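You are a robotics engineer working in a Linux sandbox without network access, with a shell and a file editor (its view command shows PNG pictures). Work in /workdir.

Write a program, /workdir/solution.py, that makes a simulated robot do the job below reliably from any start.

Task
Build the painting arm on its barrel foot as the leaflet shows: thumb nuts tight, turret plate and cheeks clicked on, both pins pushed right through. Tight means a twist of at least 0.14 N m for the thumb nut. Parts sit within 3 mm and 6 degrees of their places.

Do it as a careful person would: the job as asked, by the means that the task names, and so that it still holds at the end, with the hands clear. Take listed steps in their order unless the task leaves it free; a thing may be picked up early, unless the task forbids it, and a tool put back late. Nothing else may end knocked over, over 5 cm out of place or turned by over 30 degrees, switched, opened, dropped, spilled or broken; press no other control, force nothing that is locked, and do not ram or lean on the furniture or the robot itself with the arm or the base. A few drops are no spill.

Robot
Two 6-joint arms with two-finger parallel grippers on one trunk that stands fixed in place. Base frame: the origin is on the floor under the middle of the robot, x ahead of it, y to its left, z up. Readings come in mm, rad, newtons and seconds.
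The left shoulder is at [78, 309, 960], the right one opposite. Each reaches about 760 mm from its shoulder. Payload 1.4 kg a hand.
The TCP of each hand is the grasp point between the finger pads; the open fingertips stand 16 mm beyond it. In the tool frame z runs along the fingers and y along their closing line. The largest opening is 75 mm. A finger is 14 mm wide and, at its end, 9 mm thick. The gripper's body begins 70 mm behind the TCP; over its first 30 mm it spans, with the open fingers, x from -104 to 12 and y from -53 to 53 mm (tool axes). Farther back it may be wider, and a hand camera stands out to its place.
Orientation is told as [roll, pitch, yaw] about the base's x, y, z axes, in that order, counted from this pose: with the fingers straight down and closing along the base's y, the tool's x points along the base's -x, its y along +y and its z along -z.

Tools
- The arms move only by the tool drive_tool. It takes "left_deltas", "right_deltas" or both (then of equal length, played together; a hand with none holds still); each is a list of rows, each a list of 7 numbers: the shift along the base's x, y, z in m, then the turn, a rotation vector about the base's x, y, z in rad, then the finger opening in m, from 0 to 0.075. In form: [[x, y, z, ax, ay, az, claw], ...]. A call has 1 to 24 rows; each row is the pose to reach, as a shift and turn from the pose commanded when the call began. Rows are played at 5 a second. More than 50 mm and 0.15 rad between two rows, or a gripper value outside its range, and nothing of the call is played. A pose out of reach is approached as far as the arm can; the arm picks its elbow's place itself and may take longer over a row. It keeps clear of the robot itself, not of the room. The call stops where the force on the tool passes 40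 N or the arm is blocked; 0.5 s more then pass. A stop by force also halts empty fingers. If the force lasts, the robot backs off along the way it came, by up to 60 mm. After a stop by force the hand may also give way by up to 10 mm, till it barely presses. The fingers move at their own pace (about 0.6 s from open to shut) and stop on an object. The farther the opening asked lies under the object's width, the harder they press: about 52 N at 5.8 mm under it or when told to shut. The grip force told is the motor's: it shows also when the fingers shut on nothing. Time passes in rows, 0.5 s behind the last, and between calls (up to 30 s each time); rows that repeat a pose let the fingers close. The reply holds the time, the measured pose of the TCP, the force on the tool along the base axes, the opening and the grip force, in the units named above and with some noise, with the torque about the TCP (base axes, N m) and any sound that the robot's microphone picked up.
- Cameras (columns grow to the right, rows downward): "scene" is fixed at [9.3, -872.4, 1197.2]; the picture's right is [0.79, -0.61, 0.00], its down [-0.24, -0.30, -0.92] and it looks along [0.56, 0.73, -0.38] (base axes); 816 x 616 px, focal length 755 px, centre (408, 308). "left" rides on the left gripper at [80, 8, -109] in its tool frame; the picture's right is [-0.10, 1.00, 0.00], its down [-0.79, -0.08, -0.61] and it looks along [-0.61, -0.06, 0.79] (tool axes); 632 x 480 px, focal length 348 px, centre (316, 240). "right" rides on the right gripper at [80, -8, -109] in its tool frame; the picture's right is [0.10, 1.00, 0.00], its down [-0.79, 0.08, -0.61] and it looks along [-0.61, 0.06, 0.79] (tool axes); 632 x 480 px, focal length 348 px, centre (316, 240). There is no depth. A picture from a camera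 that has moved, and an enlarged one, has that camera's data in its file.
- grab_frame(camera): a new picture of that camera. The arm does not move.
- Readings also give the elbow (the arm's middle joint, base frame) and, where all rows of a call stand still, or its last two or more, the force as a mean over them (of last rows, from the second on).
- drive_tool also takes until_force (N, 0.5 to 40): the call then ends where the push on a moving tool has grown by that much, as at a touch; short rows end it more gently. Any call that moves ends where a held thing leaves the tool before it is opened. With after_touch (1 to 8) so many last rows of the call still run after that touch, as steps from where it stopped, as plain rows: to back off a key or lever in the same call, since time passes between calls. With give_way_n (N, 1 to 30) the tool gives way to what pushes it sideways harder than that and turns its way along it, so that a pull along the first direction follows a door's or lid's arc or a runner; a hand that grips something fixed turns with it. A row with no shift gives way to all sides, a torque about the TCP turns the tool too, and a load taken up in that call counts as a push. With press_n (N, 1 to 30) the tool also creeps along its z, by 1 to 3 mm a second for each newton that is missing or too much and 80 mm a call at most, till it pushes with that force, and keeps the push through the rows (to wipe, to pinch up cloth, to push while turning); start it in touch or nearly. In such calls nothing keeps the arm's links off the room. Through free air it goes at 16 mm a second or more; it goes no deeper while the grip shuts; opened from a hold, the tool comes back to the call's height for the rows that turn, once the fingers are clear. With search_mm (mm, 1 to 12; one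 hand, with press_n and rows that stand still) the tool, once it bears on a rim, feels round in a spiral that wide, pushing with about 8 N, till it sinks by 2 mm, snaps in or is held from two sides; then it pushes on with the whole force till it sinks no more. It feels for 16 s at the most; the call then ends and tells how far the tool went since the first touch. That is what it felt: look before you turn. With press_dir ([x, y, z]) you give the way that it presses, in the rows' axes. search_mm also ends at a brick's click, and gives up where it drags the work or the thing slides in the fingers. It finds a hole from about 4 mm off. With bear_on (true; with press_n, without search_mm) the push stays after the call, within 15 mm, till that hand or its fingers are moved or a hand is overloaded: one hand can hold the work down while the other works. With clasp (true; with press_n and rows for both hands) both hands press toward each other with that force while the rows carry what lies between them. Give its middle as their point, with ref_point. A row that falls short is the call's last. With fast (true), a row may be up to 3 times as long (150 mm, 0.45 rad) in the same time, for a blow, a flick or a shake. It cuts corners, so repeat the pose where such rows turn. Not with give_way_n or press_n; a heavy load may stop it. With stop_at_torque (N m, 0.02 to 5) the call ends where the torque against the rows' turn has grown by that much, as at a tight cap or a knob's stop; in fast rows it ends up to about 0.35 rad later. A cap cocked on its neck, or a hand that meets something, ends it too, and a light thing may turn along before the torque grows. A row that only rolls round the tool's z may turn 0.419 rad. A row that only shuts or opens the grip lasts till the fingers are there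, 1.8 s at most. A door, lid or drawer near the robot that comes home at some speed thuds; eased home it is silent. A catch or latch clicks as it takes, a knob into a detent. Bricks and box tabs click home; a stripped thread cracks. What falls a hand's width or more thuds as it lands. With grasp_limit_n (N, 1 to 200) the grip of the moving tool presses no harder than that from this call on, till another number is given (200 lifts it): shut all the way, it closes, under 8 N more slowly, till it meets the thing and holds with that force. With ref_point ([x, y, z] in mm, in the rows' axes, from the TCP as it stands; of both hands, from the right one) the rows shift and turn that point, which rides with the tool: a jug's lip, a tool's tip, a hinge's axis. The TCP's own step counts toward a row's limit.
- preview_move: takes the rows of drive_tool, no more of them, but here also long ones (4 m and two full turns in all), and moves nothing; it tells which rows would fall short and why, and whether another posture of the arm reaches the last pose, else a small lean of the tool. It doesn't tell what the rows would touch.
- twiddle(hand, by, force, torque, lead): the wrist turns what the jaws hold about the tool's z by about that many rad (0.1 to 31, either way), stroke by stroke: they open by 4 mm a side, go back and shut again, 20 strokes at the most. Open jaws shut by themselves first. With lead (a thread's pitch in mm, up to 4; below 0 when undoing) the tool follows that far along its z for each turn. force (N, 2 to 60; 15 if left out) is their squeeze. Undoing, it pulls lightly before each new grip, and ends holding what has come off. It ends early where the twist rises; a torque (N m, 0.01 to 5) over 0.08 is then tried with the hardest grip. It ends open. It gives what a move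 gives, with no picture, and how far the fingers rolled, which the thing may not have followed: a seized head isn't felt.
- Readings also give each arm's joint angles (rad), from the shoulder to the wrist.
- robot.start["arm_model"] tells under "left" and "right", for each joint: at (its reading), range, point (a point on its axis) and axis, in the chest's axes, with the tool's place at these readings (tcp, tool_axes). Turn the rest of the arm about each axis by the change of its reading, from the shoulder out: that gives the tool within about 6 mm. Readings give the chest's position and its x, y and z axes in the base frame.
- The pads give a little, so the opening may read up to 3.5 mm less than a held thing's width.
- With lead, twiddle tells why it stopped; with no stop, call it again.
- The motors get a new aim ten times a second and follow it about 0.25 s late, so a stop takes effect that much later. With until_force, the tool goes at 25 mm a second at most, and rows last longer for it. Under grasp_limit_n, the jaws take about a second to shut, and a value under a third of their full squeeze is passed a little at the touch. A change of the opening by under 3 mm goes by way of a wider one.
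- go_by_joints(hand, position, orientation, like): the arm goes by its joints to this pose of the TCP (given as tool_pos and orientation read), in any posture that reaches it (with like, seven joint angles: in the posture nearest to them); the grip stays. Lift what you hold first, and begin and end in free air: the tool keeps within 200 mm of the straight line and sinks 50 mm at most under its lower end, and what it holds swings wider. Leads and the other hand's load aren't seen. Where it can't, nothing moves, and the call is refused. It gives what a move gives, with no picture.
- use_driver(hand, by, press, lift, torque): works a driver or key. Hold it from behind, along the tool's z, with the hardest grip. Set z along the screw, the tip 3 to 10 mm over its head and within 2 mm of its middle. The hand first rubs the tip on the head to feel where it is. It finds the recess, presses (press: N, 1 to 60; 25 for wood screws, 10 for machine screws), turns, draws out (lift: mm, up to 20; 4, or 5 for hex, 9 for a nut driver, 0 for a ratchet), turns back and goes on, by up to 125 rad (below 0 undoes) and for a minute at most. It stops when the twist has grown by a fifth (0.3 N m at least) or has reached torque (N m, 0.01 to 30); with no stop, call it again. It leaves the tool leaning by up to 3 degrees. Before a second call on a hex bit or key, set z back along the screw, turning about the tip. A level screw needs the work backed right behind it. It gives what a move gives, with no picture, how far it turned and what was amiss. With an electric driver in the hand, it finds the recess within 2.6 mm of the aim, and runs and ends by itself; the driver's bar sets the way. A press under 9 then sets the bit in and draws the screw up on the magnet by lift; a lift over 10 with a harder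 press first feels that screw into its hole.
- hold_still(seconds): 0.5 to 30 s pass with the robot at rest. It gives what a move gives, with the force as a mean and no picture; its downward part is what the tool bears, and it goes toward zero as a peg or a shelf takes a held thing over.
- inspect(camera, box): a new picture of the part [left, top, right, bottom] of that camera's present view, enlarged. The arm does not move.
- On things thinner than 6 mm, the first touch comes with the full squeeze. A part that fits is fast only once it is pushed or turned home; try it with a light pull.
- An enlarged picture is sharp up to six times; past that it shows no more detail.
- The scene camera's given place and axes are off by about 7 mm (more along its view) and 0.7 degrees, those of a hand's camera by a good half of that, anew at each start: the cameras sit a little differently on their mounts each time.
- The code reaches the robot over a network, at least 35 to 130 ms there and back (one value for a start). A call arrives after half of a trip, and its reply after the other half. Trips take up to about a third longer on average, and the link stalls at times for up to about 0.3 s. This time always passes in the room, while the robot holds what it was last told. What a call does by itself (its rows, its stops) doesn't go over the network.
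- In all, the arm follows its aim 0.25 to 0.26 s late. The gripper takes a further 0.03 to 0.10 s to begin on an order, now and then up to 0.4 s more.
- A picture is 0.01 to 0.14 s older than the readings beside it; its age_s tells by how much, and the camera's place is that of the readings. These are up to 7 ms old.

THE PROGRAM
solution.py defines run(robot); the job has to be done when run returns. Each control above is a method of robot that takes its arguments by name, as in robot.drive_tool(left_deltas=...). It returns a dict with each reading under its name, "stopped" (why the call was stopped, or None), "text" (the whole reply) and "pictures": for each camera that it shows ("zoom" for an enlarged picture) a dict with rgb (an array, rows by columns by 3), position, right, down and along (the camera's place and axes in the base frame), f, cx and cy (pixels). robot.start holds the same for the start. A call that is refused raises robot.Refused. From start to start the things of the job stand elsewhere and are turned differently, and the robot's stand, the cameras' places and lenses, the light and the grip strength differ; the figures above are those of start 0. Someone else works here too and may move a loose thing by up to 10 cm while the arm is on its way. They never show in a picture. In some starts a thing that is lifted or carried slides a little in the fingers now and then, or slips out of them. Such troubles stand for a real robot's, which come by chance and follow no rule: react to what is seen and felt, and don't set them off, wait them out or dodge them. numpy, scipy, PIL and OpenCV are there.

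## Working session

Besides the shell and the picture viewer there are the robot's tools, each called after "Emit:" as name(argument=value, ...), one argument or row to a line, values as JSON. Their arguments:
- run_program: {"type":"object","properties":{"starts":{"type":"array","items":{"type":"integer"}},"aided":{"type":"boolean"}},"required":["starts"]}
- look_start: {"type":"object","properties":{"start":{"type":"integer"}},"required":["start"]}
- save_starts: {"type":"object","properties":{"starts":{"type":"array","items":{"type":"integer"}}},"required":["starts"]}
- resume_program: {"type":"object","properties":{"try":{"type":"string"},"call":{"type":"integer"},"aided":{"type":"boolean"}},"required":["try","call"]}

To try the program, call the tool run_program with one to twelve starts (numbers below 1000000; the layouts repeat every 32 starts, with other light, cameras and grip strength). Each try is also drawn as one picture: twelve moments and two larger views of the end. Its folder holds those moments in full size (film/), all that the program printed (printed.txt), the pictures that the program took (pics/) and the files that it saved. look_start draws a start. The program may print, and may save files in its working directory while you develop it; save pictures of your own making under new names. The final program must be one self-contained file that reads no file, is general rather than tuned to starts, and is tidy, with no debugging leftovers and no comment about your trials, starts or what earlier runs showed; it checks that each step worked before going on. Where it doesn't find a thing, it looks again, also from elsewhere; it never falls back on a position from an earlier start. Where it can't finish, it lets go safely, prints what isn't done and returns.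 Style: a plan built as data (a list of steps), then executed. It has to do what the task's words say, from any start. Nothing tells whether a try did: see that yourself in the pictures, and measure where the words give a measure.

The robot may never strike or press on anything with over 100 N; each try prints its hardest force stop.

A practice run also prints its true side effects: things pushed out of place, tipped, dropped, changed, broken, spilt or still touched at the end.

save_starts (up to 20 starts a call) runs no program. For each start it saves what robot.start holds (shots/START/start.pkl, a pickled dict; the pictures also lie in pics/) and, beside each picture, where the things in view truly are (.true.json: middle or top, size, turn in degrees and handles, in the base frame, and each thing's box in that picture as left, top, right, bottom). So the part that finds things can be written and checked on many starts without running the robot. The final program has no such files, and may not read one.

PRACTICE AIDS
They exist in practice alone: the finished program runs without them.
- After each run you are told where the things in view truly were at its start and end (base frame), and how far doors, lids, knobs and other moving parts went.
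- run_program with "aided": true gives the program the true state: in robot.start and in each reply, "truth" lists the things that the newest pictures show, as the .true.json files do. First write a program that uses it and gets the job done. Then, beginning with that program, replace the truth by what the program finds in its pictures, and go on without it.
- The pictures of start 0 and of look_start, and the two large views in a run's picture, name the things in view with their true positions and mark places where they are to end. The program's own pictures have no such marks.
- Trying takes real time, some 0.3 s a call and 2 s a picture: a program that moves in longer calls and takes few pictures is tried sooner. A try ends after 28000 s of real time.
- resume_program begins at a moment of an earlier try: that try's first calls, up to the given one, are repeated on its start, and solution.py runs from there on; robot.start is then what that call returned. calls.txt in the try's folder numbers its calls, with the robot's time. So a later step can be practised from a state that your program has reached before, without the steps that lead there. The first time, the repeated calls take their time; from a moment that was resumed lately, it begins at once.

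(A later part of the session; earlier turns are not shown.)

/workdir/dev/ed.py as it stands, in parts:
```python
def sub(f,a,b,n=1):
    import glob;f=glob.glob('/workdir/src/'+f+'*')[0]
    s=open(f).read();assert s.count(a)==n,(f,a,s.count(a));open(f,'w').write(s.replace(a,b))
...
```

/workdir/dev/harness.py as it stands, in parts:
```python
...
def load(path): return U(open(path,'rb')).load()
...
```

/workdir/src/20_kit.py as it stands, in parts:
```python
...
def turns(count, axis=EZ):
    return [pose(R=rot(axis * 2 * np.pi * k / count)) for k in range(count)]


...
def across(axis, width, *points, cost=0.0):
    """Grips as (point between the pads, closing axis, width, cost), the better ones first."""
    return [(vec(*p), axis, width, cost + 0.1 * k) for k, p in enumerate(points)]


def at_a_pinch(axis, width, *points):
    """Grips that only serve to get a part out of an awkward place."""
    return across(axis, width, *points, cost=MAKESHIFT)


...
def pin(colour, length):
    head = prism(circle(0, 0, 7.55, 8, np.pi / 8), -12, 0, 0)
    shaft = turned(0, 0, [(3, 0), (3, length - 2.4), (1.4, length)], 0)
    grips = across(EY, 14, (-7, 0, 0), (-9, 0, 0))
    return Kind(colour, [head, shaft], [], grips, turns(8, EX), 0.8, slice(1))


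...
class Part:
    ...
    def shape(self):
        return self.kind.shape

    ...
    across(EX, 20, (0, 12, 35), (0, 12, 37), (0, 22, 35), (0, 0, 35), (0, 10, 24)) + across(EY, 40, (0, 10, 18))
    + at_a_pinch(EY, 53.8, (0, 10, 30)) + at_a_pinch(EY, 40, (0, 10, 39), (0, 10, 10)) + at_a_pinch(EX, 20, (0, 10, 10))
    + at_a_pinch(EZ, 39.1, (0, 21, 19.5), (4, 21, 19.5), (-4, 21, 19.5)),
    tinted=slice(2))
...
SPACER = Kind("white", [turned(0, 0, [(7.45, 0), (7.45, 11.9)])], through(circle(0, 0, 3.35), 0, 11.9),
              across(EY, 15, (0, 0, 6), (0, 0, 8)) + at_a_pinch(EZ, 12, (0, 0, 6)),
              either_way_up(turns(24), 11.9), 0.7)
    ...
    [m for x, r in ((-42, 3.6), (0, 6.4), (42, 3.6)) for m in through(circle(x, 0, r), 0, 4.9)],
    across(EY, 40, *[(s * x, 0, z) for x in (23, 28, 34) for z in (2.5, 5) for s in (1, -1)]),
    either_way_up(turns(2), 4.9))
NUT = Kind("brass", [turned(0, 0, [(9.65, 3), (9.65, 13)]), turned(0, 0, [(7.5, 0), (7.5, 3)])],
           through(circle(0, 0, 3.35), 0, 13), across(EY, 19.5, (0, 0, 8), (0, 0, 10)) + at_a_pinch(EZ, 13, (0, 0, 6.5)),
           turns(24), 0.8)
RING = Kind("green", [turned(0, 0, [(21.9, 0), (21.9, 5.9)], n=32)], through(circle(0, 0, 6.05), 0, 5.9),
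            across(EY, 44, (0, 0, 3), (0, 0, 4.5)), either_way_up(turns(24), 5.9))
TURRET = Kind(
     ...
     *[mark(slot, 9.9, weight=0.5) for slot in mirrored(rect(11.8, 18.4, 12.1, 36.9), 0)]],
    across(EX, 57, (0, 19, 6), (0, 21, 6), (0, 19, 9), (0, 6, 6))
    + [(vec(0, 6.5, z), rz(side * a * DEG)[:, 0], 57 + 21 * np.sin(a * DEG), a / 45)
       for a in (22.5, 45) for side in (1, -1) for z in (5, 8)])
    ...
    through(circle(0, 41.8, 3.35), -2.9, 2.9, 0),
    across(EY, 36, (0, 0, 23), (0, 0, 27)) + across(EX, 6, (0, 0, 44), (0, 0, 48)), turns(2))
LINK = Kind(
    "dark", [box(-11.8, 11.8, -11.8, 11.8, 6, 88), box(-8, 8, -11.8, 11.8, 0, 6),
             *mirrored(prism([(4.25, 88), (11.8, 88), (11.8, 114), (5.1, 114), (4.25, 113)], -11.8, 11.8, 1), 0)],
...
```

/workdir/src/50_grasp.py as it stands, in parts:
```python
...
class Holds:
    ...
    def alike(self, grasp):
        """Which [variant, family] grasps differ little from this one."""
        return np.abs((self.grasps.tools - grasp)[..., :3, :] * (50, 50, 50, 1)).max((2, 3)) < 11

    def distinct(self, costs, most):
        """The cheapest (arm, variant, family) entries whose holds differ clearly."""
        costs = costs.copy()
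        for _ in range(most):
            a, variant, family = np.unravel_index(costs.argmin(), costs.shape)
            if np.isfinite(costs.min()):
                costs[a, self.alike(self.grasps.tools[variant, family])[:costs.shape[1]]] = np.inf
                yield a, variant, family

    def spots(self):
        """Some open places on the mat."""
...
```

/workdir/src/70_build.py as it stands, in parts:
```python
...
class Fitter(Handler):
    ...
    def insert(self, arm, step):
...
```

```bash
cd /workdir && sed -n 291,520p src/70_build.py; cat dev/lib.py dev/ed.py dev/t_rest.py dev/t_plan.py dev/lg.sh dev/rp.py
```

```text
        self.refit(self.fitted[step.on], views, spread(0.2, 0.2))
        home = self.goal(step) @ poke
        self.glide(arm, shifted(home, -left * step.way))
        reply = self.straight(arm, shifted(home, (4 + beyond) * step.way), 2.5, until_force=10 + 2 * beyond)
        part.clicked |= "snap" in reply.get("heard", "")
        left = np.clip(gap(arm.tool(), home)[:3] @ step.way + 4, 0, left)
        log("poked", gap(arm.tool(), home), arm.force)  # DEV
        part.T = shifted(self.goal(step), -left * step.way)
        self.straight(arm, shifted(arm.tool(), -20 * step.way), 10)
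        self.examine(arm, part, spread(0.7, 1), spread(1 + 3 * np.abs(step.way), 3))

    def screw(self, nut, step):
        """Turns the nut down, stroke by stroke, and tightens it."""
        room = self.room()
        for arm, grasp, sweep in Holds(self.room(nut), self.arms, NUT, None, self.shunned).sweeps(self.goal(step)):
            if room.passable(arm, backed(self.goal(step) @ grasp, 40), 28):
                break
        else:
            raise Trouble("the fingers have no room to turn the nut")
        log("sweep", arm.hand, grasp, sweep / DEG)  # DEV

        def turned_to(a):
            return shifted(self.goal(step), height * EZ) @ pose(R=rz(-a)) @ grasp

        def stroke(end, pace, grip, twist):
            """Turns the nut with that grip, lets go and turns back; returns how far it got if the twist stopped it."""
            self.drive(arm, [], 0, 1, grasp_limit_n=grip)
            held, start = abs(arm.width - 18.8) < 2, arm.tool()
            stopped = held and self.through(arm, map(turned_to, np.linspace(0, end, int(end / pace) + 2)[1:]),
                                            stop_at_torque=twist)["stopped"]
            got = -gap(start, arm.tool())[5]
            log("stroke", grip, arm.width, got / DEG, arm.torque * 100, arm.force)  # DEV
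            self.drive(arm, [], 28, 1, grasp_limit_n=FULL_GRIP)
            self.through(arm, map(turned_to, np.linspace(got, 0, int(abs(got) / 0.13) + 3)[1:]))
            if not held:
                self.straight(arm, backed(arm.tool(), 35), 10)
                raise Trouble("the fingers did not close on the nut")
            return got if stopped else None

        def measured():
            nut.T, nut.cov = shifted(self.goal(step), height * EZ), spread((0.3, 0.3, 0.8), 0.3)
            self.examine(arm, nut, spread(0, 0))
            log("NUT", self.short(nut, step))  # DEV
            return self.short(nut, step)

        height = self.short(nut, step)
        self.take_up(arm)
        self.travel(arm, backed(turned_to(0), 35), 28)
        height = measured()
        self.glide(arm, turned_to(0))
        heights = [height]
        while height > 0.6 and (len(heights) < 4 or height < heights[-4] - 0.8):
            for _ in range(3 if height > 1.3 else 1):
                height -= PITCH * sweep / (2 * np.pi)
                if stroke(sweep, 0.13, RUNNING_GRIP, 0.12) is not None:
                    break
            heights.append(height := measured())
        tight = 0
        while height < 1.5 and tight < 2 and len(heights) < 30:
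            got = stroke(min(sweep, 1.0), 0.035, FULL_GRIP, TIGHT_TWIST)
            tight = 0 if got is None else tight + 1
            heights.append(height)
        height = measured()
        self.straight(arm, backed(arm.tool(), 35), 10)
        if tight < 2 or height > 1.2:
            raise Trouble("the nut did not come tight")


# ---------------------------------------------------------------- carrying out the plan

class Builder(Fitter):
    def part_for(self, step):
        parts = [part for part in self.loose() if part.kind is step.kind]
        if len(parts) == 1:
            return parts[0]
        return min(parts, key=lambda part: (not self.engaged(part, step),
                                            Holds(self.room(part), self.arms, part.kind).at(part.T, rough=True).min()))

    def way_out(self, part, step):
        """The way along which the part sits where it is, and how far it has to go back to come free."""
        if self.engaged(part, step):
            return step.way, step.stroke + 8 - self.short(part, step)
        sunk = -self.room(part).headroom(put(part.T, part.shape.cover(4)), 1).min()
        return -EZ, float(np.clip(sunk + 6, 20, 80))

    def options(self, part, planner, direct, way, far):
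        """The moves to go on with, the better sorts first."""
        room = self.room(part)
        picks = Holds(room, self.arms, part.kind, None, self.shunned).at(part.T, way, far)
        if np.isfinite(picks).any():
            yield from planner.moves(part.T, picks, direct)
        fetcher = Fetcher(room, self.arms, part.kind, part.T, self.shunned)
        yield from fetcher.tows(way, far)
        yield from fetcher.drags()

    def advance(self, part, planner, direct=True):
        """Makes the next move with the part; returns the arm if that now holds it for its place."""
        room, (way, far) = self.room(), self.way_out(part, planner.step)
        for move in self.options(part, planner, direct, way, far):
            if room.passable(move.arm, *self.approach(part, move)):
                break
        else:
            raise Trouble("there is no way to take hold of the part")
        log("plan", move.purpose, move.arm.hand, move.cost, move.width, move.gap, move.rest, part.T @ move.relabel @ move.grasp)  # DEV
        if move.purpose == "drag":
            return self.drag(part, move)
        self.pick(part, move, -far * way)
        if move.purpose == "tow":
            return self.set_aside(move.arm)
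        return move.arm if move.purpose == "fit" else self.put_down(move.arm, move.rest)

    def rooms_to_come(self, step):
        """The step's part, the room as it will be at that step, and the room that is free both now and then."""
        loose, added = self.loose(), []
        for earlier in PLAN[:PLAN.index(step) + 1]:
            if earlier.name not in self.fitted:
                loose.remove(part := next(p for p in loose if p.kind is earlier.kind))
                added.append((part.shape, self.goal(earlier)))
        stay = [(MAT, pose()), (STANDS, pose()), *[(p.shape, p.T) for p in [*loose, *self.fitted.values()]]]
        return part, Room(stay + added[:-1] + self.furniture), Room(self.bodies(part) + added[:-1] + self.furniture)

    def make_ready(self, step):
        """Moves the step's part now, if it lies out of reach or the growing work would bar the way to it."""
        for _ in range(4):
            part, later, both = self.rooms_to_come(step)
            planner = Planner(both, self.arms, step, self.goal(step), self.shunned)
            then, now = (planner.value(Holds(room, self.arms, part.kind).at(part.T)) for room in (later, self.room(part)))
            log("ready", step.name, then, now)  # DEV
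            if then < now + 1.5:
                return
            self.advance(part, planner, direct=False)

    def bring(self, part, step):
        """Brings the part into its place, or as near to it as the hand has room."""
        planner = Planner(self.room(part), self.arms, step, self.goal(step), self.shunned)
        for _ in range(7):
            if arm := self.advance(part, planner):
                break
        else:
            raise Trouble("the part could not be turned the right way")
        self.insert(arm, step)
        left = max(self.short(part, step), 0)
        self.release(arm)
        if step.finish in ("seat", "click"):
            part.T, part.cov = shifted(self.goal(step), -left / 2 * step.way), spread(0.4 + left / 3 * np.abs(step.way), 1)
        self.examine(arm, part, spread(0.5, 1), spread(1 + 3 * np.abs(step.way), 3))
        log("LET GO", self.miss(part, step), part.clicked)  # DEV

    def seated(self, part, step):
        if step.finish == "click":
            return part.clicked
        return self.short(part, step) < 1.5 and norm(self.aside(part, step)) < 2.5 and self.tilt(part, step) < 5 * DEG

    def fit(self, step):
        part = self.part_for(step)
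        if not part.clicked and (part.stuck or not self.engaged(part, step)):
            self.bring(part, step)
        if not part.clicked and not self.engaged(part, step):
            raise Trouble("the part did not stay in its place")
        if step.finish == "screw":
            part.stuck = self.short(part, step) > step.stroke - 3.5
            if part.stuck:
                raise Trouble("the nut is not on its thread")
            self.screw(part, step)
        else:
            for beyond in (2.5, 4, 6) if step.back else ():
                if not self.seated(part, step):
                    self.poke(part, step, beyond * (2.5 if step.finish == "click" else 1))
            part.stuck = not self.seated(part, step)
            if part.stuck:
                raise Trouble("the part is not home")
        log("PLACED", step.name, self.miss(part, step))  # DEV
        self.fitted[step.name] = part

    def clear_hands(self):
        for arm in self.arms:
            if arm.load:
                self.set_aside(arm)
        for arm in self.arms:
            try:
                self.park(arm)
            except Trouble:
                self.straight(arm, shifted(backed(arm.tool(), 30), 25 * EZ), 8, until_force=15)
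                self.park(arm)

    def persist(self, action, step, tries):
        """Tries the action till it works; after a trouble it clears the hands and looks where the parts are."""
        self.shunned, trouble = [], None
        for _ in range(tries):
            try:
                if trouble:
                    self.clear_hands()
                    self.review()
                if self.lost:
                    self.search()
                return action(step)
            except (Trouble, self.robot.Refused) as error:
                log("TROUBLE", step.name, error)  # DEV
                trouble = error
        raise Trouble(f"{step.name}: {trouble}")

    def inspect_work(self):
        """Measures the fitted parts once more, from several sides."""
        middle = vec(0, 0, 110)
        views = [view for arm in self.arms for view in self.visit(arm, [(middle, 0)], 330, (middle, 260))]
        views.append(self.scene_view(middle, 260))
        show("work", views, [(p.shape, p.T) for p in self.fitted.values()])  # DEV
        for step in PLAN:
            if step.name in self.fitted:
                part = self.fitted[step.name]
                self.refit(part, views, spread(0.5, 1), spread(2, 3))
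                log("WORK", step.name, self.miss(part, step))  # DEV

    def build(self):
        if not self.arms:
            self.set_up()
            for step in PLAN:
                if ONLY and step.name not in ONLY: continue  # DEV
                if not step.home:
                    with contextlib.suppress(Trouble):
                        self.persist(self.make_ready, step, 3)
        for step in PLAN:
            if ONLY and step.name not in ONLY: continue  # DEV
            if step.name not in self.fitted:
                checkpoint(self, step.name)  # DEV
                if step.name == UPTO: return  # DEV
                self.persist(self.fit, step, 8)
        self.inspect_work()
import glob,os,pickle,sys,time,json
for _f in sorted(glob.glob('/workdir/src/[0-9]*.py')): exec(compile(open(_f).read(),_f,'exec'))
np.set_printoptions(precision=2,suppress=True,linewidth=170)
def sheet(ims,cols):
    h=max(i.shape[0] for i in ims);w=max(i.shape[1] for i in ims);rows=(len(ims)+cols-1)//cols
    o=np.zeros((rows*h,cols*w,3),np.uint8)
    for k,i in enumerate(ims): o[k//cols*h:k//cols*h+i.shape[0],k%cols*w:k%cols*w+i.shape[1]]=i
    return o
def save(ims,c,name='a',scale=1):
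    o=sheet(ims,c)
    if scale!=1: o=cv2.resize(o,None,fx=scale,fy=scale,interpolation=cv2.INTER_AREA)
    cv2.imwrite(f'/workdir/view/{name}.png',np.ascontiguousarray(o[...,::-1]))
def gam(i,g=.65): return (255*(i/255.)**g).astype(np.uint8)
def draw(v,bodies,text='',im=None,col=((255,0,0),(0,255,0),(0,255,255),(255,0,255),(255,255,0))):
    im=gam(v.rgb) if im is None else im
    for k,(s,T) in enumerate(bodies):
        P=v.outline(s,T,v.obstacles([b for j,b in enumerate(bodies) if j!=k],put(T,s.centre),s.radius),900)[0]
        for u in v.pixel(P): cv2.circle(im,(int((u[0]-.5)*16),int((u[1]-.5)*16)),10,col[k%len(col)],-1,cv2.LINE_AA,4)
    if text: cv2.putText(im,text,(3,18),0,.6,(0,0,0),3);cv2.putText(im,text,(3,18),0,.6,(255,255,0),1)
    return im
def ortho(v,T,w,h,s,step=5):
    W,H=int(w*s),int(h*s);u,vv=np.meshgrid((np.arange(W)-W/2)/s,(H/2-np.arange(H))/s)
    im=gam(sample(v.rgb,v.pixel(put(T,np.stack([u,vv,0*u],-1)))),.6);o=im.copy()
    for x in np.arange(-400,400,step):
        c=(255,0,0) if x%(2*step)==0 else (0,160,255)
        a=int(round(W/2+x*s));cv2.line(o,(a,0),(a,H),c);a=int(round(H/2-x*s));cv2.line(o,(0,a),(W,a),c)
    im=cv2.addWeighted(im,.75,o,.25,0)
    for x in np.arange(-400,400,2*step):
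        cv2.putText(im,f'{x:g}',(int(W/2+x*s)-8,12),0,.4,(255,0,0));cv2.putText(im,f'{x:g}',(0,int(H/2-x*s)+4),0,.4,(255,0,0))
    return im
def sub(f,a,b,n=1):
    import glob;f=glob.glob('/workdir/src/'+f+'*')[0]
    s=open(f).read();assert s.count(a)==n,(f,a,s.count(a));open(f,'w').write(s.replace(a,b))
def between(f,a,z,b):
    """Replaces from the start of a up to the start of z (None: the end)."""
    import glob;f=glob.glob('/workdir/src/'+f+'*')[0]
    s=open(f).read();assert s.count(a)==1,(f,a,s.count(a));i=s.index(a);j=len(s) if z is None else s.index(z,i+1);open(f,'w').write(s[:i]+b+s[j:])
"""Each kind in each way of lying on the open mat: is there a plan?"""
from t_plan import *
rng=np.random.default_rng(1)
for s in map(int,sys.argv[1:]):
    b=ideal(load(f'dev/found_{s}.pkl'));print('start',s,-b.furniture[0][1][:2,3].round())
    for st in PLAN:
        part=b.part_for(st)
        if 'near' not in st.name and st.name in os.environ.get('K',st.name):
          for rest,lean in st.kind.rests:
            pl=Planner(b.room(part),b.arms,st,b.goal(st));b.o='';b.cost=0;t0=time.time()
            spot=list(pl.spots())[rng.integers(3)];part.T=pose(spot,rz(rng.uniform(0,6.3)))@shifted(rest,-put(rest,part.shape.centre)*(1,1,0))
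            try:
                for hop in range(7):
                    if b.advance(part,pl): break
                else: raise Trouble('hops')
            except Trouble as e: b.o+=' NONE(%s)'%e
            o=b.o.replace('put down','pd')
            print('%-13s up%s lean%.0f %.0fs'%(st.name,fmt(rest[2,:3]),lean/DEG,time.time()-t0),o[:110]+(' ..NONE' if 'NONE' in o[110:] else ''),flush=True)
        part.T=b.goal(st);b.fitted[st.name]=part
"""Plans the whole job offline with ideal moves."""
from harness import *
STATE['dir']='view'
class Ideal(Builder):
    def pick(s,part,move,lift):
        part.T=part.T@move.relabel;s.held=part;a=part.T@move.grasp;s.o+=' | %s %s c%.1f w%.0f t%.0f'%(move.purpose,move.arm.hand[0],move.cost,move.width,angle(a[:3,2],-EZ)/DEG);s.cost=max(s.cost,move.cost)
        if move.purpose=='tow':
            s.o+=' sk%.0f'%(norm(gap(move.grasp,move.square)[3:])/DEG);arm=move.arm;arm.q=arm.joints(a);arm.load=part;arm.width=move.width;part.in_hand=inv(move.square);part.T=a@part.in_hand
    def set_aside(s,arm):
        rest=s.resting_place(arm);arm.load=None;arm.q=PARKED;arm.width=75
        if rest is None: raise Trouble('no rest')
        if not any(angle(rest[2,:3],(r@V)[2,:3])<.02 for r,_ in s.held.kind.rests for V in s.held.kind.variants): s.o+=' ODD'
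        s.put_down(arm,rest)
    def put_down(s,arm,rest): s.held.T=rest;s.o+=' @%d,%d'%tuple(rest[:2,3])
    def drag(s,part,move):
        a=part.T@move.grasp;s.o+=' | DRAG %s c%.1f t%.0f %s'%(move.arm.hand[0],move.cost,angle(a[:3,2],-EZ)/DEG,fmt(gap(part.T,move.rest)[:2]));part.T=move.rest
def ideal(old):
    b=Ideal(None);b.arms=old.arms;b.furniture=[old.furniture[0],(CLOTH,pose()),(LEAFLET,pose(190*EX))];b.parts=[Part(BARREL,pose(),None)];b.fitted={'barrel':b.parts[0]}
    b.lost=[Part(p.kind,p.T,p.cov) for p in old.parts[1:]]
    for p in list(b.lost): b.found(p)
    for arm in b.arms: arm.q=PARKED;arm.load=None
    return b
def plan(b,only=None):
    out=[];ok=True
    for phase in('ready','fit'):
        for st in PLAN:
            if phase=='ready' and st.home: continue
            t0=time.time();b.o='';b.cost=0;part=b.part_for(st) if phase=='fit' else b.rooms_to_come(st)[0];T0=part.T
            try:
                if only and st.home: pass
                elif phase=='ready': b.make_ready(st)
                else:
                    pl=Planner(b.room(part),b.arms,st,b.goal(st))
                    for hop in range(7):
                        if b.advance(part,pl): break
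                    else: raise Trouble('hops')
            except Trouble as e:
                b.o+=' NONE(%s) %s'%(e,fmt(T0));ok&=phase=='ready'
            if phase=='fit':
                if st.finish=='screw' and not only:
                    sw=Holds(b.room(part),b.arms,NUT).sweeps(b.goal(st));b.o+=' sweep %.0f'%(sw[0][2]/DEG) if sw else ' NONE sweep'
                part.T=b.goal(st);b.fitted[st.name]=part
            if b.o and (os.environ.get('ALL') or 'NONE' in b.o or not st.home and ('@' in b.o or 'DRAG' in b.o or b.cost>3.5)): out.append('  %s %-13s %.0fs'%(phase[0],st.name,time.time()-t0)+b.o)
    return ok,out
if __name__=='__main__':
    for s in map(int,sys.argv[1:]):
        b=ideal(load(f'dev/found_{s}.pkl'));ok,out=plan(b,os.environ.get('LOOSE'));print('start',s,-b.furniture[0][1][:2,3].round(),ok);print('\n'.join(out),flush=True)
#!/bin/bash
# lg.sh RUN [from-regex] [to-regex]: the log without the chatter
f=$(ls -d /workdir/runs/$1* | head -1)/log.txt
grep -v -e ' look ' -e ' find ' -e flips ${KEEP:+-e zzzz} $f | { [ -n "$REFIT" ] && cat || grep -v refit; } | sed -e 's/STOP stopped in/STOP/; s/the force on the tool changed by as much as was asked.*//; s/.press_dir.: \[[^]]*\]//; s/drive_tool//' | sed -n "/${2:-.}/,/${3:-END}/p" | cut -c1-${W:-210}
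"""state(run, call): the Builder replayed from the last checkpoint up to the first Trouble/divergence at or after that call."""
from harness import *
class Halt(BaseException): pass
def ck(run,call):
    run=glob.glob('/workdir/runs/'+run)[0]
    f=max((f for f in glob.glob(run+'/ck_*') if int(os.path.basename(f).split('_')[1])<=call),key=lambda f:int(os.path.basename(f).split('_')[1]))
    b=load(f);b.robot=Replay(run,int(os.path.basename(f).split('_')[1]));return b
def state(run,call):
    b=ck(run,call);lib.checkpoint=lambda *a:None;lib.show=lambda *a:None;lib.ONLY=None;lib.UPTO=None;old=lib.log
    def lg(*a):
        old(*a)
        if a[0]=='TROUBLE' and STATE['n']>=call: raise Halt
    lib.log=lg
    try: b.build()
    except (Halt,SystemExit,KeyError) as e: print('halt',STATE['n'],repr(e))
    lib.log=old
    return b
```

View /workdir/view/leaf_r.png

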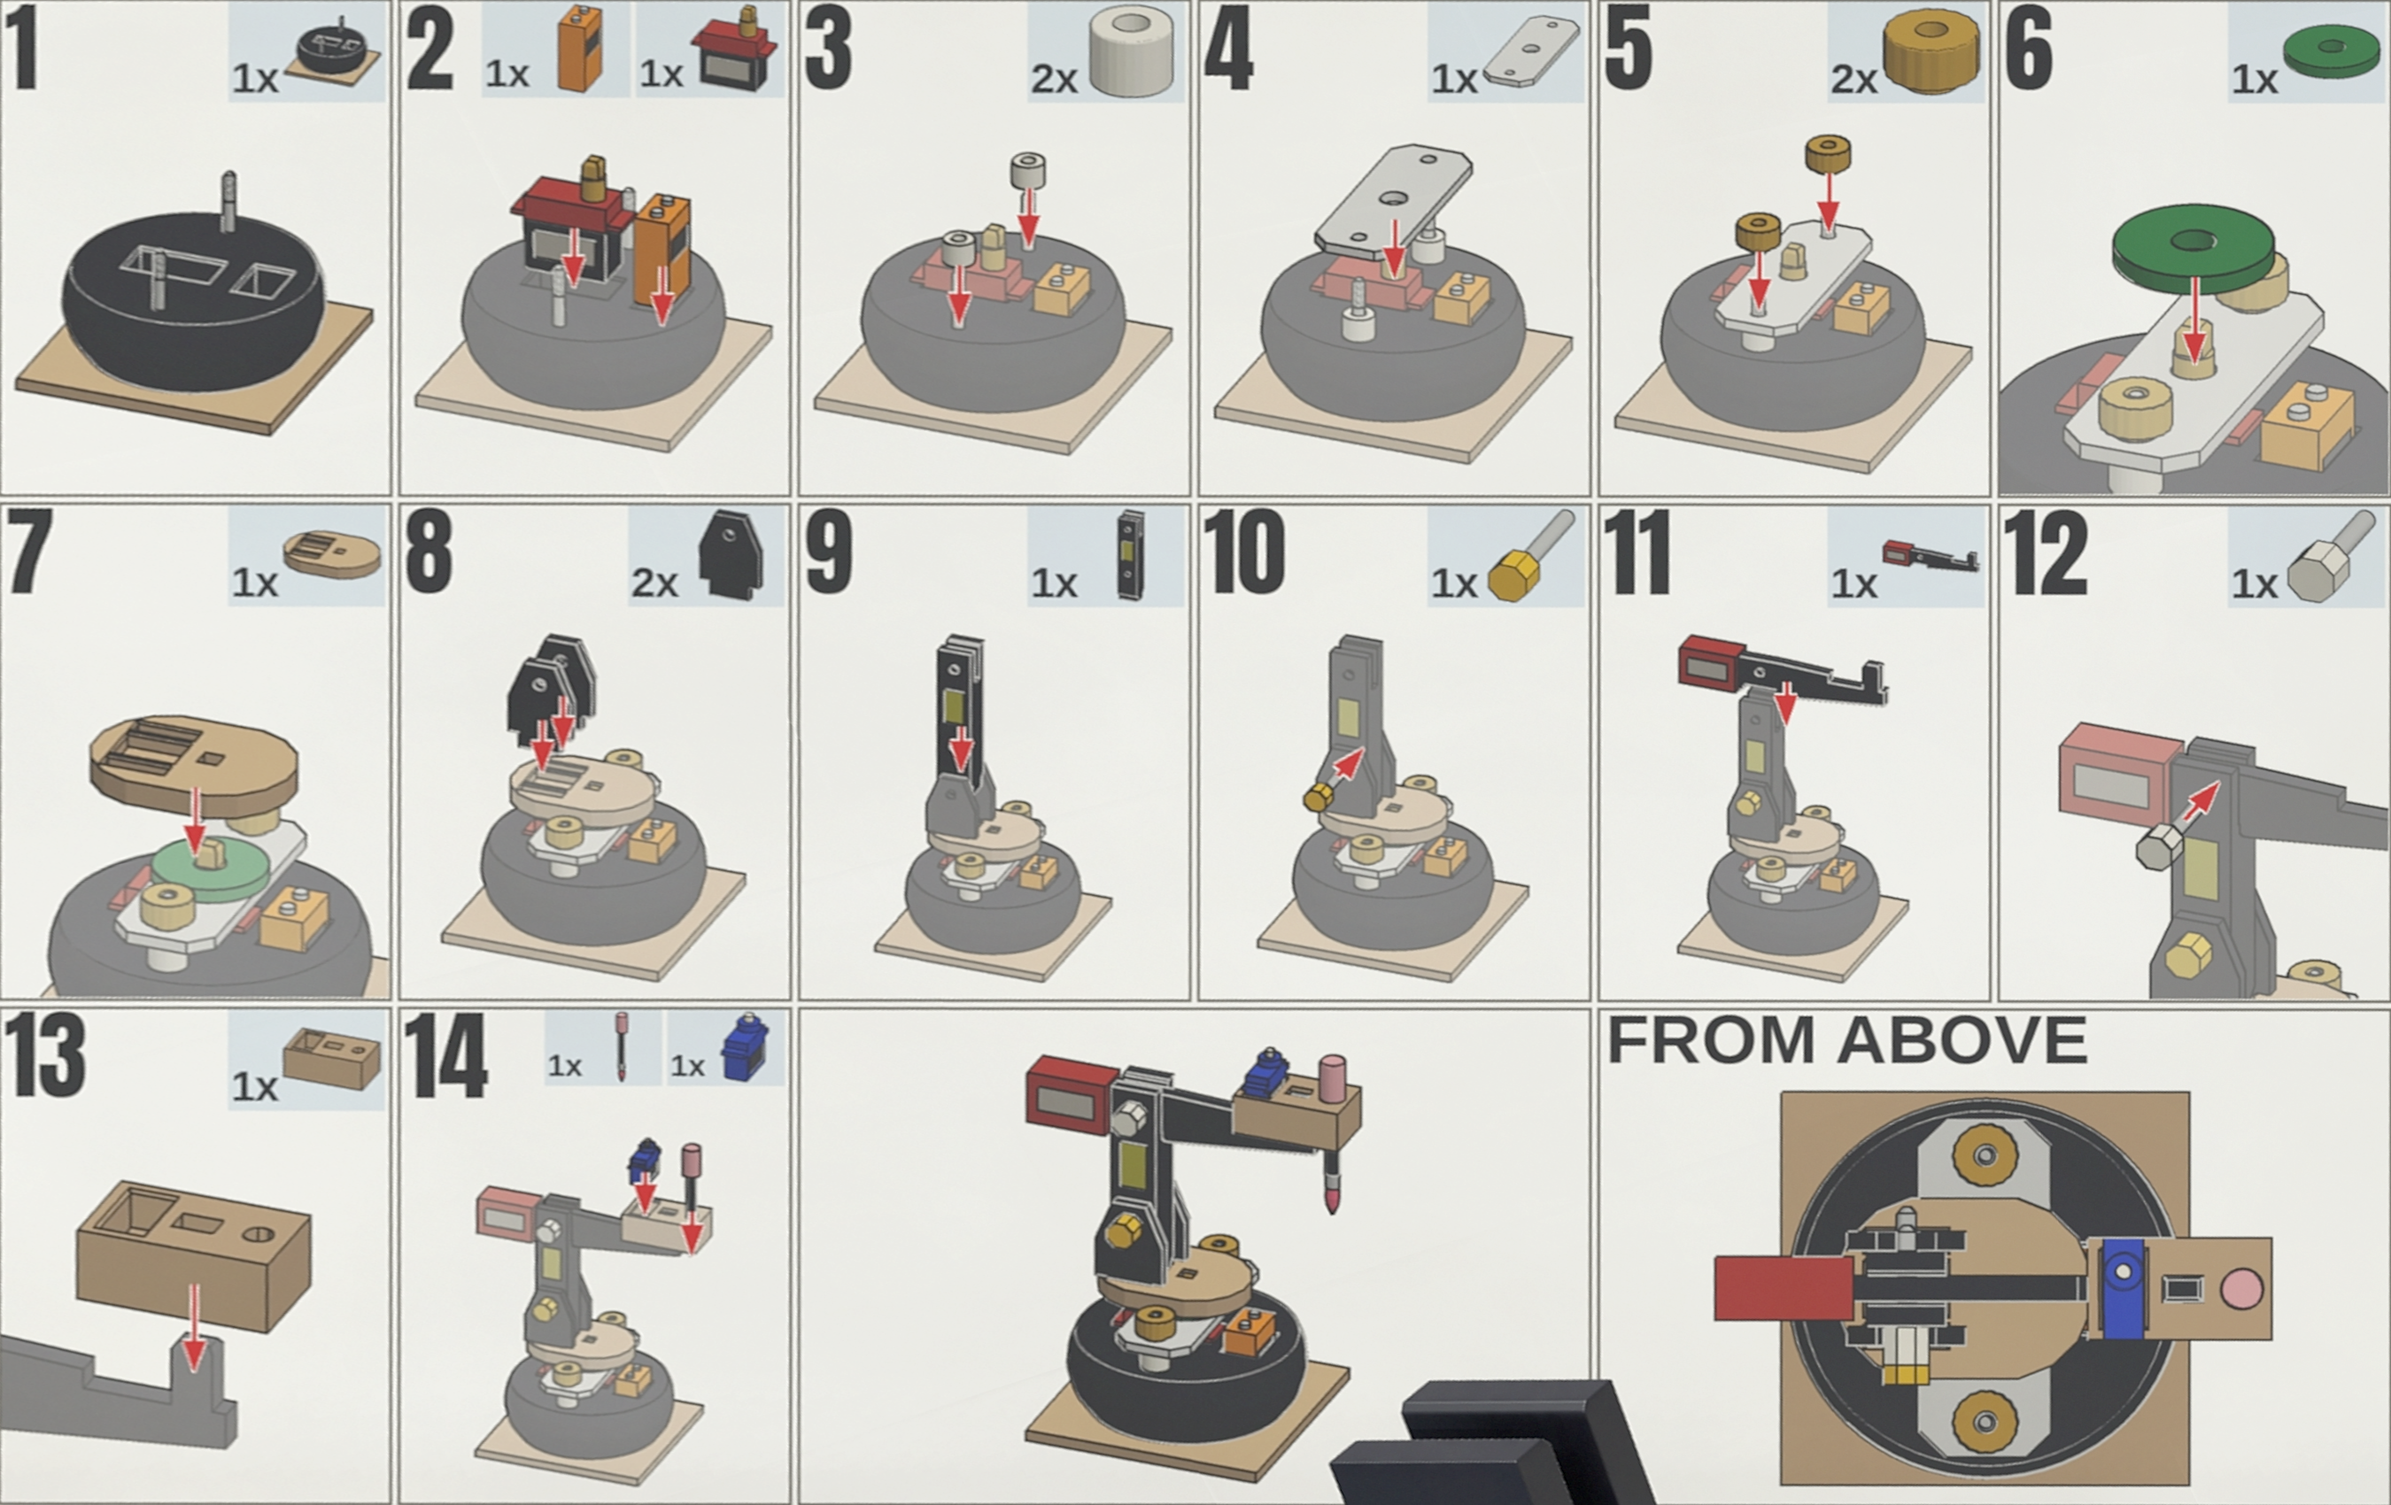

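```bash
cd /workdir && ls runs | tail -8; ls shots | head -40; python - <<'E'
import json,glob
f=sorted(glob.glob('shots/0/**/*.true.json',recursive=True));print(f)
d=json.load(open([x for x in f if 'scene' in x][0]))
for t in (d if isinstance(d,list) else d.get('things',d)): print(json.dumps(t)[:200])
E
```

```text
020_start15
020_start41
020_start73
020_start9
021_start1
021_start13
021_start15
021_start9
0
1
10
11
12
13
14
15
2
3
4
5
6
7
8
9
['shots/0/pics/000_left.true.json', 'shots/0/pics/000_right.true.json', 'shots/0/pics/000_scene.true.json']
{"name": "base servo", "centre": [427.0, 241.0, 770.0], "size": [54.0, 20.0, 60.0], "yaw": 77.0, "tilt": 0, "foot_top_z": [740.0, 800.0], "box": [196, 266, 214, 303]}
{"name": "battery", "centre": [584.0, 188.0, 776.0], "size": [17.0, 26.0, 48.0], "yaw": -156.0, "tilt": 0, "foot_top_z": [752.0, 800.0], "box": [295, 256, 315, 286]}
{"name": "spacer", "centre": [397.0, -137.0, 758.0], "size": [15.0, 15.0, 12.0], "yaw": 137.0, "tilt": 0, "foot_top_z": [752.0, 764.0], "box": [299, 378, 312, 392]}
{"name": "spacer", "centre": [430.0, 109.0, 758.0], "size": [15.0, 15.0, 12.0], "yaw": 130.0, "tilt": 0, "foot_top_z": [752.0, 764.0], "box": [237, 312, 248, 323]}
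{"name": "bridge plate", "centre": [525.0, 20.0, 762.0], "size": [40.0, 106.0, 5.0], "yaw": -90.0, "tilt": 0, "foot_top_z": [760.0, 765.0], "box": [292, 305, 360, 331]}
{"name": "bearing ring", "centre": [530.0, 100.0, 763.0], "size": [44.0, 44.0, 6.0], "yaw": -90.0, "tilt": 0, "foot_top_z": [760.0, 766.0], "box": [289, 293, 318, 307]}
{"name": "upper link", "centre": [640.0, -425.0, 809.0], "size": [24.0, 24.0, 114.0], "yaw": -90.0, "tilt": 0, "foot_top_z": [752.0, 866.0], "box": [604, 325, 644, 415]}
{"name": "forearm", "centre": [497.0, -511.0, 748.0], "size": [152.0, 20.0, 39.0], "yaw": -162.0, "tilt": 90, "foot_top_z": [734.0, 762.0], "box": [547, 455, 632, 567]}
{"name": "shoulder pin", "centre": [446.0, -235.0, 767.0], "size": [14.0, 56.0, 14.0], "yaw": -90.0, "tilt": 0, "foot_top_z": [760.0, 774.0], "box": [360, 388, 403, 410]}
{"name": "elbow pin", "centre": [440.0, -295.0, 767.0], "size": [14.0, 44.0, 14.0], "yaw": -90.0, "tilt": 0, "foot_top_z": [760.0, 774.0], "box": [391, 412, 426, 432]}
{"name": "wrist block", "centre": [735.0, -59.0, 751.0], "size": [56.0, 32.0, 22.0], "yaw": 162.0, "tilt": 0, "foot_top_z": [740.0, 762.0], "box": [448, 295, 489, 319]}
{"name": "wrist servo", "centre": [528.0, -402.0, 767.0], "size": [12.0, 32.0, 30.0], "yaw": 132.0, "tilt": 0, "foot_top_z": [752.0, 782.0], "box": [528, 422, 541, 452]}
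{"name": "pink wrist brush", "centre": [480.0, -415.0, 799.0], "size": [13.0, 13.0, 90.0], "yaw": -90.0, "tilt": 0, "foot_top_z": [754.0, 844.0], "box": [507, 387, 521, 412]}
{"name": "thumb nut", "centre": [462.0, 160.0, 758.0], "size": [20.0, 20.0, 13.0], "yaw": 57.0, "tilt": 0, "foot_top_z": [752.0, 765.0], "box": [240, 296, 254, 307]}
{"name": "thumb nut", "centre": [504.0, 210.0, 758.0], "size": [20.0, 20.0, 13.0], "yaw": -131.0, "tilt": 0, "foot_top_z": [752.0, 765.0], "box": [250, 281, 263, 292]}
{"name": "turret plate", "centre": [630.0, 82.0, 765.0], "size": [78.0, 57.0, 10.0], "yaw": -90.0, "tilt": 0, "foot_top_z": [760.0, 770.0], "box": [341, 277, 384, 300]}
```

```bash
cd /workdir && python - <<'E'
import sys;sys.path.insert(0,'dev')
from ed import *
sub('50','''        for _ in range(most):
            a, variant, family = np.unravel_index(costs.argmin(), costs.shape)
            if np.isfinite(costs.min()):
                costs[a, self.alike(self.grasps.tools[variant, family])[:costs.shape[1]]] = np.inf
                yield a, variant, family
''','''        for _ in range(most):
            if not np.isfinite(costs).any():
                return
            a, variant, family = np.unravel_index(costs.argmin(), costs.shape)
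            costs[a, self.alike(self.grasps.tools[variant, family])[:costs.shape[1]]] = np.inf
            yield a, variant, family
''')
sub('20','''    + at_a_pinch(EY, 53.8, (0, 10, 30)) + at_a_pinch(EY, 40, (0, 10, 39), (0, 10, 10)) + at_a_pinch(EX, 20, (0, 10, 10))
''','''    + across(EY, 53.8, (0, 10, 29.2), (2, 10, 30), (-2, 10, 30), cost=0.5)
    + at_a_pinch(EY, 40, (0, 10, 39), (0, 10, 10)) + at_a_pinch(EX, 20, (0, 10, 10))
''')
sub('20','''across(EY, 15, (0, 0, 6), (0, 0, 8)) + at_a_pinch''','''across(EY, 15, (0, 0, 6), (0, 0, 8)) + across(EY, 15, (2, 0, 8), cost=0.5) + at_a_pinch''')
E
(for k in servo spacer bridge nut ring; do K=$k timeout 500 python dev/t_rest.py 6 2>&1 | tail -12; done) > /tmp/a.txt &
(for k in turret cheek link pin brush; do K=$k timeout 500 python dev/t_rest.py 6 2>&1 | tail -12; done) > /tmp/b.txt; wait; cat /tmp/a.txt /tmp/b.txt | grep -v ^start
```

```text
brush         up[1.0 0.1 0.0] lean9 2s  | pd l c8.5 w13 t8 @-128,6 | fit r c3.2 w13 t10
brush         up[0.0 0.0 -1.0] lean10 19s  | tow l c0.8 w13 t15 sk0 @-110,249 | tow l c0.8 w13 t15 sk0 @-110,249 | tow l c0.8 w13 t15 sk0 @-110,249 | to ..NONE
```

```bash
cd /workdir && sed -i 's/for hop in range(7):/for hop in range(4):/' dev/t_rest.py
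K="base servo,far spacer,bridge plate,far thumb nut,bearing ring,turret plate,far cheek" timeout 560 python dev/t_rest.py 6 > /tmp/a.txt 2>&1 &
K="upper link,shoulder pin,forearm,elbow pin,wrist block,wrist servo" timeout 560 python dev/t_rest.py 6 > /tmp/b.txt 2>&1; wait; cat /tmp/a.txt /tmp/b.txt | grep -v ^start
```

```text
base servo    up[1.0 0.0 0.0] lean61 8s  | pd l c8.8 w54 t50 @-126,96 | fit l c2.4 w20 t50
base servo    up[0.0 1.0 0.2] lean22 1s  | fit l c2.8 w20 t6
base servo    up[-0.0 0.9 -0.4] lean6 9s  | pd r c6.3 w20 t5 @-138,161 | fit l c2.0 w20 t16
base servo    up[0.0 0.0 1.0] lean25 8s  | pd l c5.9 w20 t0 @-127,91 | fit l c2.4 w20 t50
base servo    up[-0.0 -0.6 -0.8] lean11 9s  | pd r c11.5 w20 t13 @-132,-19 | pd r c7.1 w20 t13 @-157,-270 | fit r c2.3 w20 t6
base servo    up[0.0 -1.0 0.2] lean22 0s  | fit r c2.4 w20 t26
base servo    up[-1.0 0.0 0.0] lean61 7s  | pd r c9.5 w54 t50 @-141,87 | fit l c2.7 w20 t30
far spacer    up[1.0 0.1 0.0] lean7 3s  | pd r c10.8 w15 t12 @-129,-11 | fit r c4.5 w15 t21
far spacer    up[0.0 0.0 1.0] lean51 1s  | fit l c3.1 w15 t40
bridge plate  up[0.0 1.0 0.0] lean7 3s  NONE(there is no way to take hold of the part)
bridge plate  up[0.0 0.0 1.0] lean83 7s  | tow r c1.4 w40 t3 sk0 @-14,-185 | tow r c1.4 w40 t3 sk0 @-14,-185 | tow r c1.4 w40 t3 sk0 @-14,-185 | tow r ..NONE
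far thumb nut up[1.0 0.1 0.0] lean7 4s  | pd l c7.4 w20 t7 @-122,184 | fit l c1.7 w20 t7
far thumb nut up[0.8 0.1 0.6] lean6 1s  | fit l c1.9 w20 t8
far thumb nut up[0.0 0.0 1.0] lean47 1s  | fit r c2.1 w20 t40
far thumb nut up[0.0 0.0 -1.0] lean58 15s  | tow r c1.1 w20 t0 sk0 @-130,-254 | tow r c1.0 w20 t0 sk0 @-130,-254 | tow r c1.0 w20 t0 sk0 @-130,-254 | to ..NONE
bearing ring  up[1.0 0.1 0.0] lean6 8s  | pd r c7.9 w44 t11 @-124,86 | fit r c3.2 w44 t30
bearing ring  up[0.0 0.0 1.0] lean82 18s  | tow l c1.1 w44 t0 sk0 @-127,87 | tow l c1.1 w44 t0 sk0 @-127,87 | tow l c1.1 w44 t0 sk0 @-127,87 | tow l c1 ..NONE
turret plate  up[1.0 0.0 0.0] lean10 40s  | DRAG l c0.8 t0 [0.0 160.0] | tow l c1.9 w72 t45 sk0 @-125,172 | pd l c11.9 w57 t0 @-110,244 | pd l c7.5 w57 ..NONE
turret plate  up[0.0 1.0 0.0] lean7 6s  | pd l c6.3 w57 t0 @-123,165 | fit l c1.9 w57 t20
turret plate  up[0.0 0.0 1.0] lean80 5s  | pd r c7.5 w57 t10 @-122,-21 | fit l c3.1 w57 t50
turret plate  up[0.0 0.0 -1.0] lean80 11s  | tow l c1.1 w57 t0 sk0 @-117,249 | tow l c1.0 w57 t0 sk0 @-117,249 | tow l c1.0 w57 t0 sk0 @-117,249 | tow l ..NONE
turret plate  up[0.0 -1.0 0.0] lean7 8s  | pd l c11.9 w57 t0 @-110,244 | pd l c7.5 w57 t0 @-122,85 | fit r c3.2 w57 t40
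turret plate  up[-1.0 0.0 0.0] lean10 20s  | DRAG l c-0.1 t0 [30.6 73.9] | tow l c2.0 w72 t45 sk0 @-106,247 | pd l c7.4 w57 t0 @-122,85 | fit r c3.2 w57
far cheek     up[1.0 0.0 0.0] lean81 32s  | DRAG l c-1.8 t0 [0.0 160.0] | DRAG l c-3.4 t0 [-19.1 46.2] | pd l c8.0 w36 t50 @-110,249 | fit l c2.1 w36 t
far cheek     up[0.0 1.0 0.0] lean9 0s  | fit l c1.8 w6 t20
far cheek     up[-0.0 0.9 -0.4] lean9 3s  | pd r c6.7 w6 t8 @-140,64 | fit l c1.8 w6 t20
far cheek     up[0.0 0.0 1.0] lean6 0s  | fit l c2.1 w36 t40
far cheek     up[0.0 0.0 -1.0] lean6 5s  | pd r c9.4 w6 t50 @-113,-37 | fit l c3.4 w6 t52
upper link    up[1.0 0.0 0.0] lean45 4s  | pd l c5.2 w24 t0 @-97,-65 | fit r c2.2 w24 t0
upper link    up[0.0 1.0 0.0] lean45 0s  | fit l c2.6 w24 t0
upper link    up[0.0 0.0 1.0] lean8 0s  | fit l c2.1 w24 t40
upper link    up[0.0 0.0 -1.0] lean11 4s  | pd l c7.7 w24 t40 @-149,120 | fit l c1.9 w24 t20
shoulder pin  up[1.0 0.0 0.0] lean20 7s  | tow r c1.1 w14 t0 sk0 @-130,-254 | tow r c1.1 w14 t0 sk0 @-130,-254 | tow r c1.1 w14 t0 sk0 @-130,-254 | to ..NONE
shoulder pin  up[-0.1 1.0 0.0] lean22 3s  | pd l c7.2 w14 t5 @-133,73 | fit l c3.4 w14 t5
forearm       up[1.0 0.1 0.0] lean50 3s  | pd r c10.0 w22 t33 @-132,-253 | fit r c2.4 w8 t0
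forearm       up[0.0 0.0 1.0] lean28 4s  | pd r c7.8 w8 t20 @-128,-256 | fit r c1.9 w8 t20
forearm       up[-0.0 -0.1 -1.0] lean23 4s  | pd l c7.6 w8 t6 @-131,-252 | fit r c2.2 w8 t10
forearm       up[0.0 -1.0 0.0] lean11 0s  | fit r c2.6 w8 t40
forearm       up[-1.0 0.1 0.0] lean50 0s  | fit r c2.2 w29 t3
elbow pin     up[1.0 0.0 0.0] lean26 6s  | tow l c1.0 w14 t0 sk0 @-121,170 | tow l c1.0 w14 t0 sk0 @-121,170 | tow l c1.0 w14 t0 sk0 @-121,170 | tow l ..NONE
elbow pin     up[-0.1 1.0 -0.0] lean22 0s  | fit l c2.7 w14 t2
wrist block   up[1.0 0.0 0.0] lean34 9s  | pd r c7.2 w22 t50 @-119,-247 | fit r c2.1 w32 t40
wrist block   up[0.0 1.0 0.0] lean21 8s  | pd r c7.4 w22 t10 @-116,-10 | fit l c3.5 w32 t20
wrist block   up[0.0 0.0 1.0] lean56 0s  | fit r c2.0 w56 t40
wrist block   up[0.0 0.0 -1.0] lean56 9s  | pd l c9.0 w32 t50 @-110,260 | fit l c3.5 w32 t20
wrist block   up[0.0 -1.0 0.0] lean21 10s  | pd l c5.5 w22 t0 @-115,179 | fit r c2.0 w32 t40
wrist block   up[-1.0 0.0 0.0] lean34 0s  | fit l c2.1 w56 t0
wrist servo   up[1.0 0.0 0.3] lean22 7s  | pd r c7.7 w12 t54 @-125,-16 | pd r c5.7 w12 t0 @-125,-16 | fit r c2.1 w12 t40
wrist servo   up[0.5 0.0 -0.9] lean16 8s  | pd l c12.3 w12 t53 @-113,182 | pd l c7.0 w12 t44 @-121,170 | fit r c2.1 w12 t40
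wrist servo   up[0.0 1.0 0.0] lean64 6s  | pd l c8.1 w23 t0 @-110,264 | fit l c4.2 w32 t20
wrist servo   up[0.0 0.0 1.0] lean25 6s  | pd l c5.6 w12 t0 @-127,87 | fit r c2.1 w12 t40
wrist servo   up[0.0 -1.0 0.0] lean64 7s  | pd r c8.6 w23 t0 @-118,-28 | fit r c4.3 w32 t10
wrist servo   up[-0.9 0.0 -0.5] lean9 6s  | pd l c6.4 w12 t18 @-110,235 | fit l c2.0 w12 t4
wrist servo   up[-1.0 0.0 0.3] lean23 8s  | pd r c5.7 w12 t4 @-118,-28 | fit r c2.0 w12 t4
```

```bash
cd /workdir && python - <<'E'
import sys;sys.path.insert(0,'dev')
from ed import *
sub('20','''def at_a_pinch(''','''def by_the_tips(axis, width, *points):
    """Shallow grips, for a part that lies flat on the mat."""
    return [(vec(*p), axis, width, 0.9) for p in points]


def at_a_pinch(''')
sub('20','''across(EY, 15, (2, 0, 8), cost=0.5)''','''by_the_tips(EY, 15, (2, 0, 8))''')
sub('20','''across(EY, 53.8, (0, 10, 29.2), (2, 10, 30), (-2, 10, 30), cost=0.5)''','''by_the_tips(EY, 53.8, (0, 10, 29.2), (2, 10, 30), (-2, 10, 30))''')
sub('20','''for z in (2.5, 5) for s in (1, -1)]),''','''for z in (2.5, 5) for s in (1, -1)])
    + by_the_tips(EY, 40, (23, 0, 7.5), (-23, 0, 7.5)) + by_the_tips(EZ, 5, (25, 14, 2.45), (-25, 14, 2.45)),''')
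sub('20','''across(EY, 19.5, (0, 0, 8), (0, 0, 10)) + at_a_pinch(EZ, 13, (0, 0, 6.5)),
           turns(24), 0.8)''','''
           across(EY, 19.5, (0, 0, 8), (0, 0, 10)) + by_the_tips(EY, 19.5, (0, 0, 4.5)) + at_a_pinch(EZ, 13, (0, 0, 6.5)),
           turns(24), 0.8)''')
sub('20','0, 13), \n','0, 13),\n')
sub('20','''across(EY, 44, (0, 0, 3), (0, 0, 4.5)), either''','''across(EY, 44, (0, 0, 3), (0, 0, 4.5)) + by_the_tips(EY, 44, (0, 0, 7), (3, 0, 7.5)),
            either''')
sub('20','''(0, 19, 9), (0, 6, 6))
''','''(0, 19, 9), (0, 6, 6)) + by_the_tips(EX, 57, (0, 6, 1))
''')
sub('20','''across(EX, 6, (0, 0, 44), (0, 0, 48)), turns(2))''','''across(EX, 6, (0, 0, 44), (0, 0, 48))
    + by_the_tips(EY, 36, (3, 0, 23), (5, 0, 25)),
    turns(2))''')
sub('20','''(-7, 0, 0), (-9, 0, 0))''','''(-7, 0, 0), (-9, 0, 0)) + by_the_tips(EY, 14, (-3, 0, 0))''')
E
K="bridge plate,far thumb nut,bearing ring,shoulder pin" timeout 560 python dev/t_rest.py 6 > /tmp/a.txt 2>&1 &
K="turret plate,far cheek" timeout 560 python dev/t_rest.py 6 > /tmp/b.txt 2>&1; wait; cat /tmp/a.txt /tmp/b.txt | grep -v ^start
```

```text
bridge plate  up[0.0 1.0 0.0] lean7 12s  | tow l c0.9 w5 t0 sk0 @-121,175 | tow l c0.9 w5 t0 sk0 @-121,175 | tow l c0.9 w5 t0 sk0 @-121,175 | tow l c0 ..NONE
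bridge plate  up[0.0 0.0 1.0] lean83 1s  | fit r c3.0 w40 t30
far thumb nut up[1.0 0.1 0.0] lean7 1s  | fit r c3.2 w20 t21
far thumb nut up[0.8 0.1 0.6] lean6 1s  | fit l c2.5 w20 t17
far thumb nut up[0.0 0.0 1.0] lean47 1s  | fit r c2.4 w20 t40
far thumb nut up[0.0 0.0 -1.0] lean58 23s  | tow r c1.1 w20 t0 sk0 @-130,-254 | tow r c1.0 w20 t0 sk0 @-130,-254 | tow r c1.0 w20 t0 sk0 @-130,-254 | to ..NONE
bearing ring  up[1.0 0.1 0.0] lean6 1s  | fit r c3.4 w44 t28
bearing ring  up[0.0 0.0 1.0] lean82 1s  | fit r c3.4 w44 t30
shoulder pin  up[1.0 0.0 0.0] lean20 11s  | tow l c1.0 w14 t0 sk0 @-121,170 | tow l c1.0 w14 t0 sk0 @-121,170 | tow l c1.0 w14 t0 sk0 @-121,170 | tow l ..NONE
shoulder pin  up[-0.1 1.0 0.0] lean22 1s  | fit r c4.3 w14 t5
turret plate  up[1.0 0.0 0.0] lean10 24s  | DRAG l c0.2 t0 [-56.6 56.6] | tow l c2.0 w72 t46 sk0 @-116,167 | fit l c2.9 w57 t30
turret plate  up[0.0 1.0 0.0] lean7 6s  | pd l c6.3 w57 t0 @-123,165 | fit l c1.9 w57 t20
turret plate  up[0.0 0.0 1.0] lean80 1s  | fit l c3.1 w57 t50
turret plate  up[0.0 0.0 -1.0] lean80 8s  | pd l c14.0 w57 t0 @-104,249 | pd l c9.7 w57 t40 @-110,254 | fit l c1.9 w57 t20
turret plate  up[0.0 -1.0 0.0] lean7 9s  | pd r c12.5 w57 t10 @-120,-16 | pd l c7.8 w57 t10 @-122,85 | fit r c3.2 w57 t40
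turret plate  up[-1.0 0.0 0.0] lean10 32s  | DRAG l c0.8 t0 [0.0 160.0] | tow l c1.9 w72 t45 sk0 @-116,167 | pd l c7.4 w57 t0 @-122,85 | fit r c3.2 w57 
far cheek     up[1.0 0.0 0.0] lean81 1s  | fit r c4.3 w36 t10
far cheek     up[0.0 1.0 0.0] lean9 1s  | fit r c2.7 w6 t0
far cheek     up[-0.0 0.9 -0.4] lean9 1s  | fit l c3.1 w6 t52
far cheek     up[0.0 0.0 1.0] lean6 1s  | fit r c2.7 w36 t40
far cheek     up[0.0 0.0 -1.0] lean6 6s  | pd l c9.7 w6 t50 @-98,227 | fit l c3.2 w6 t52
```

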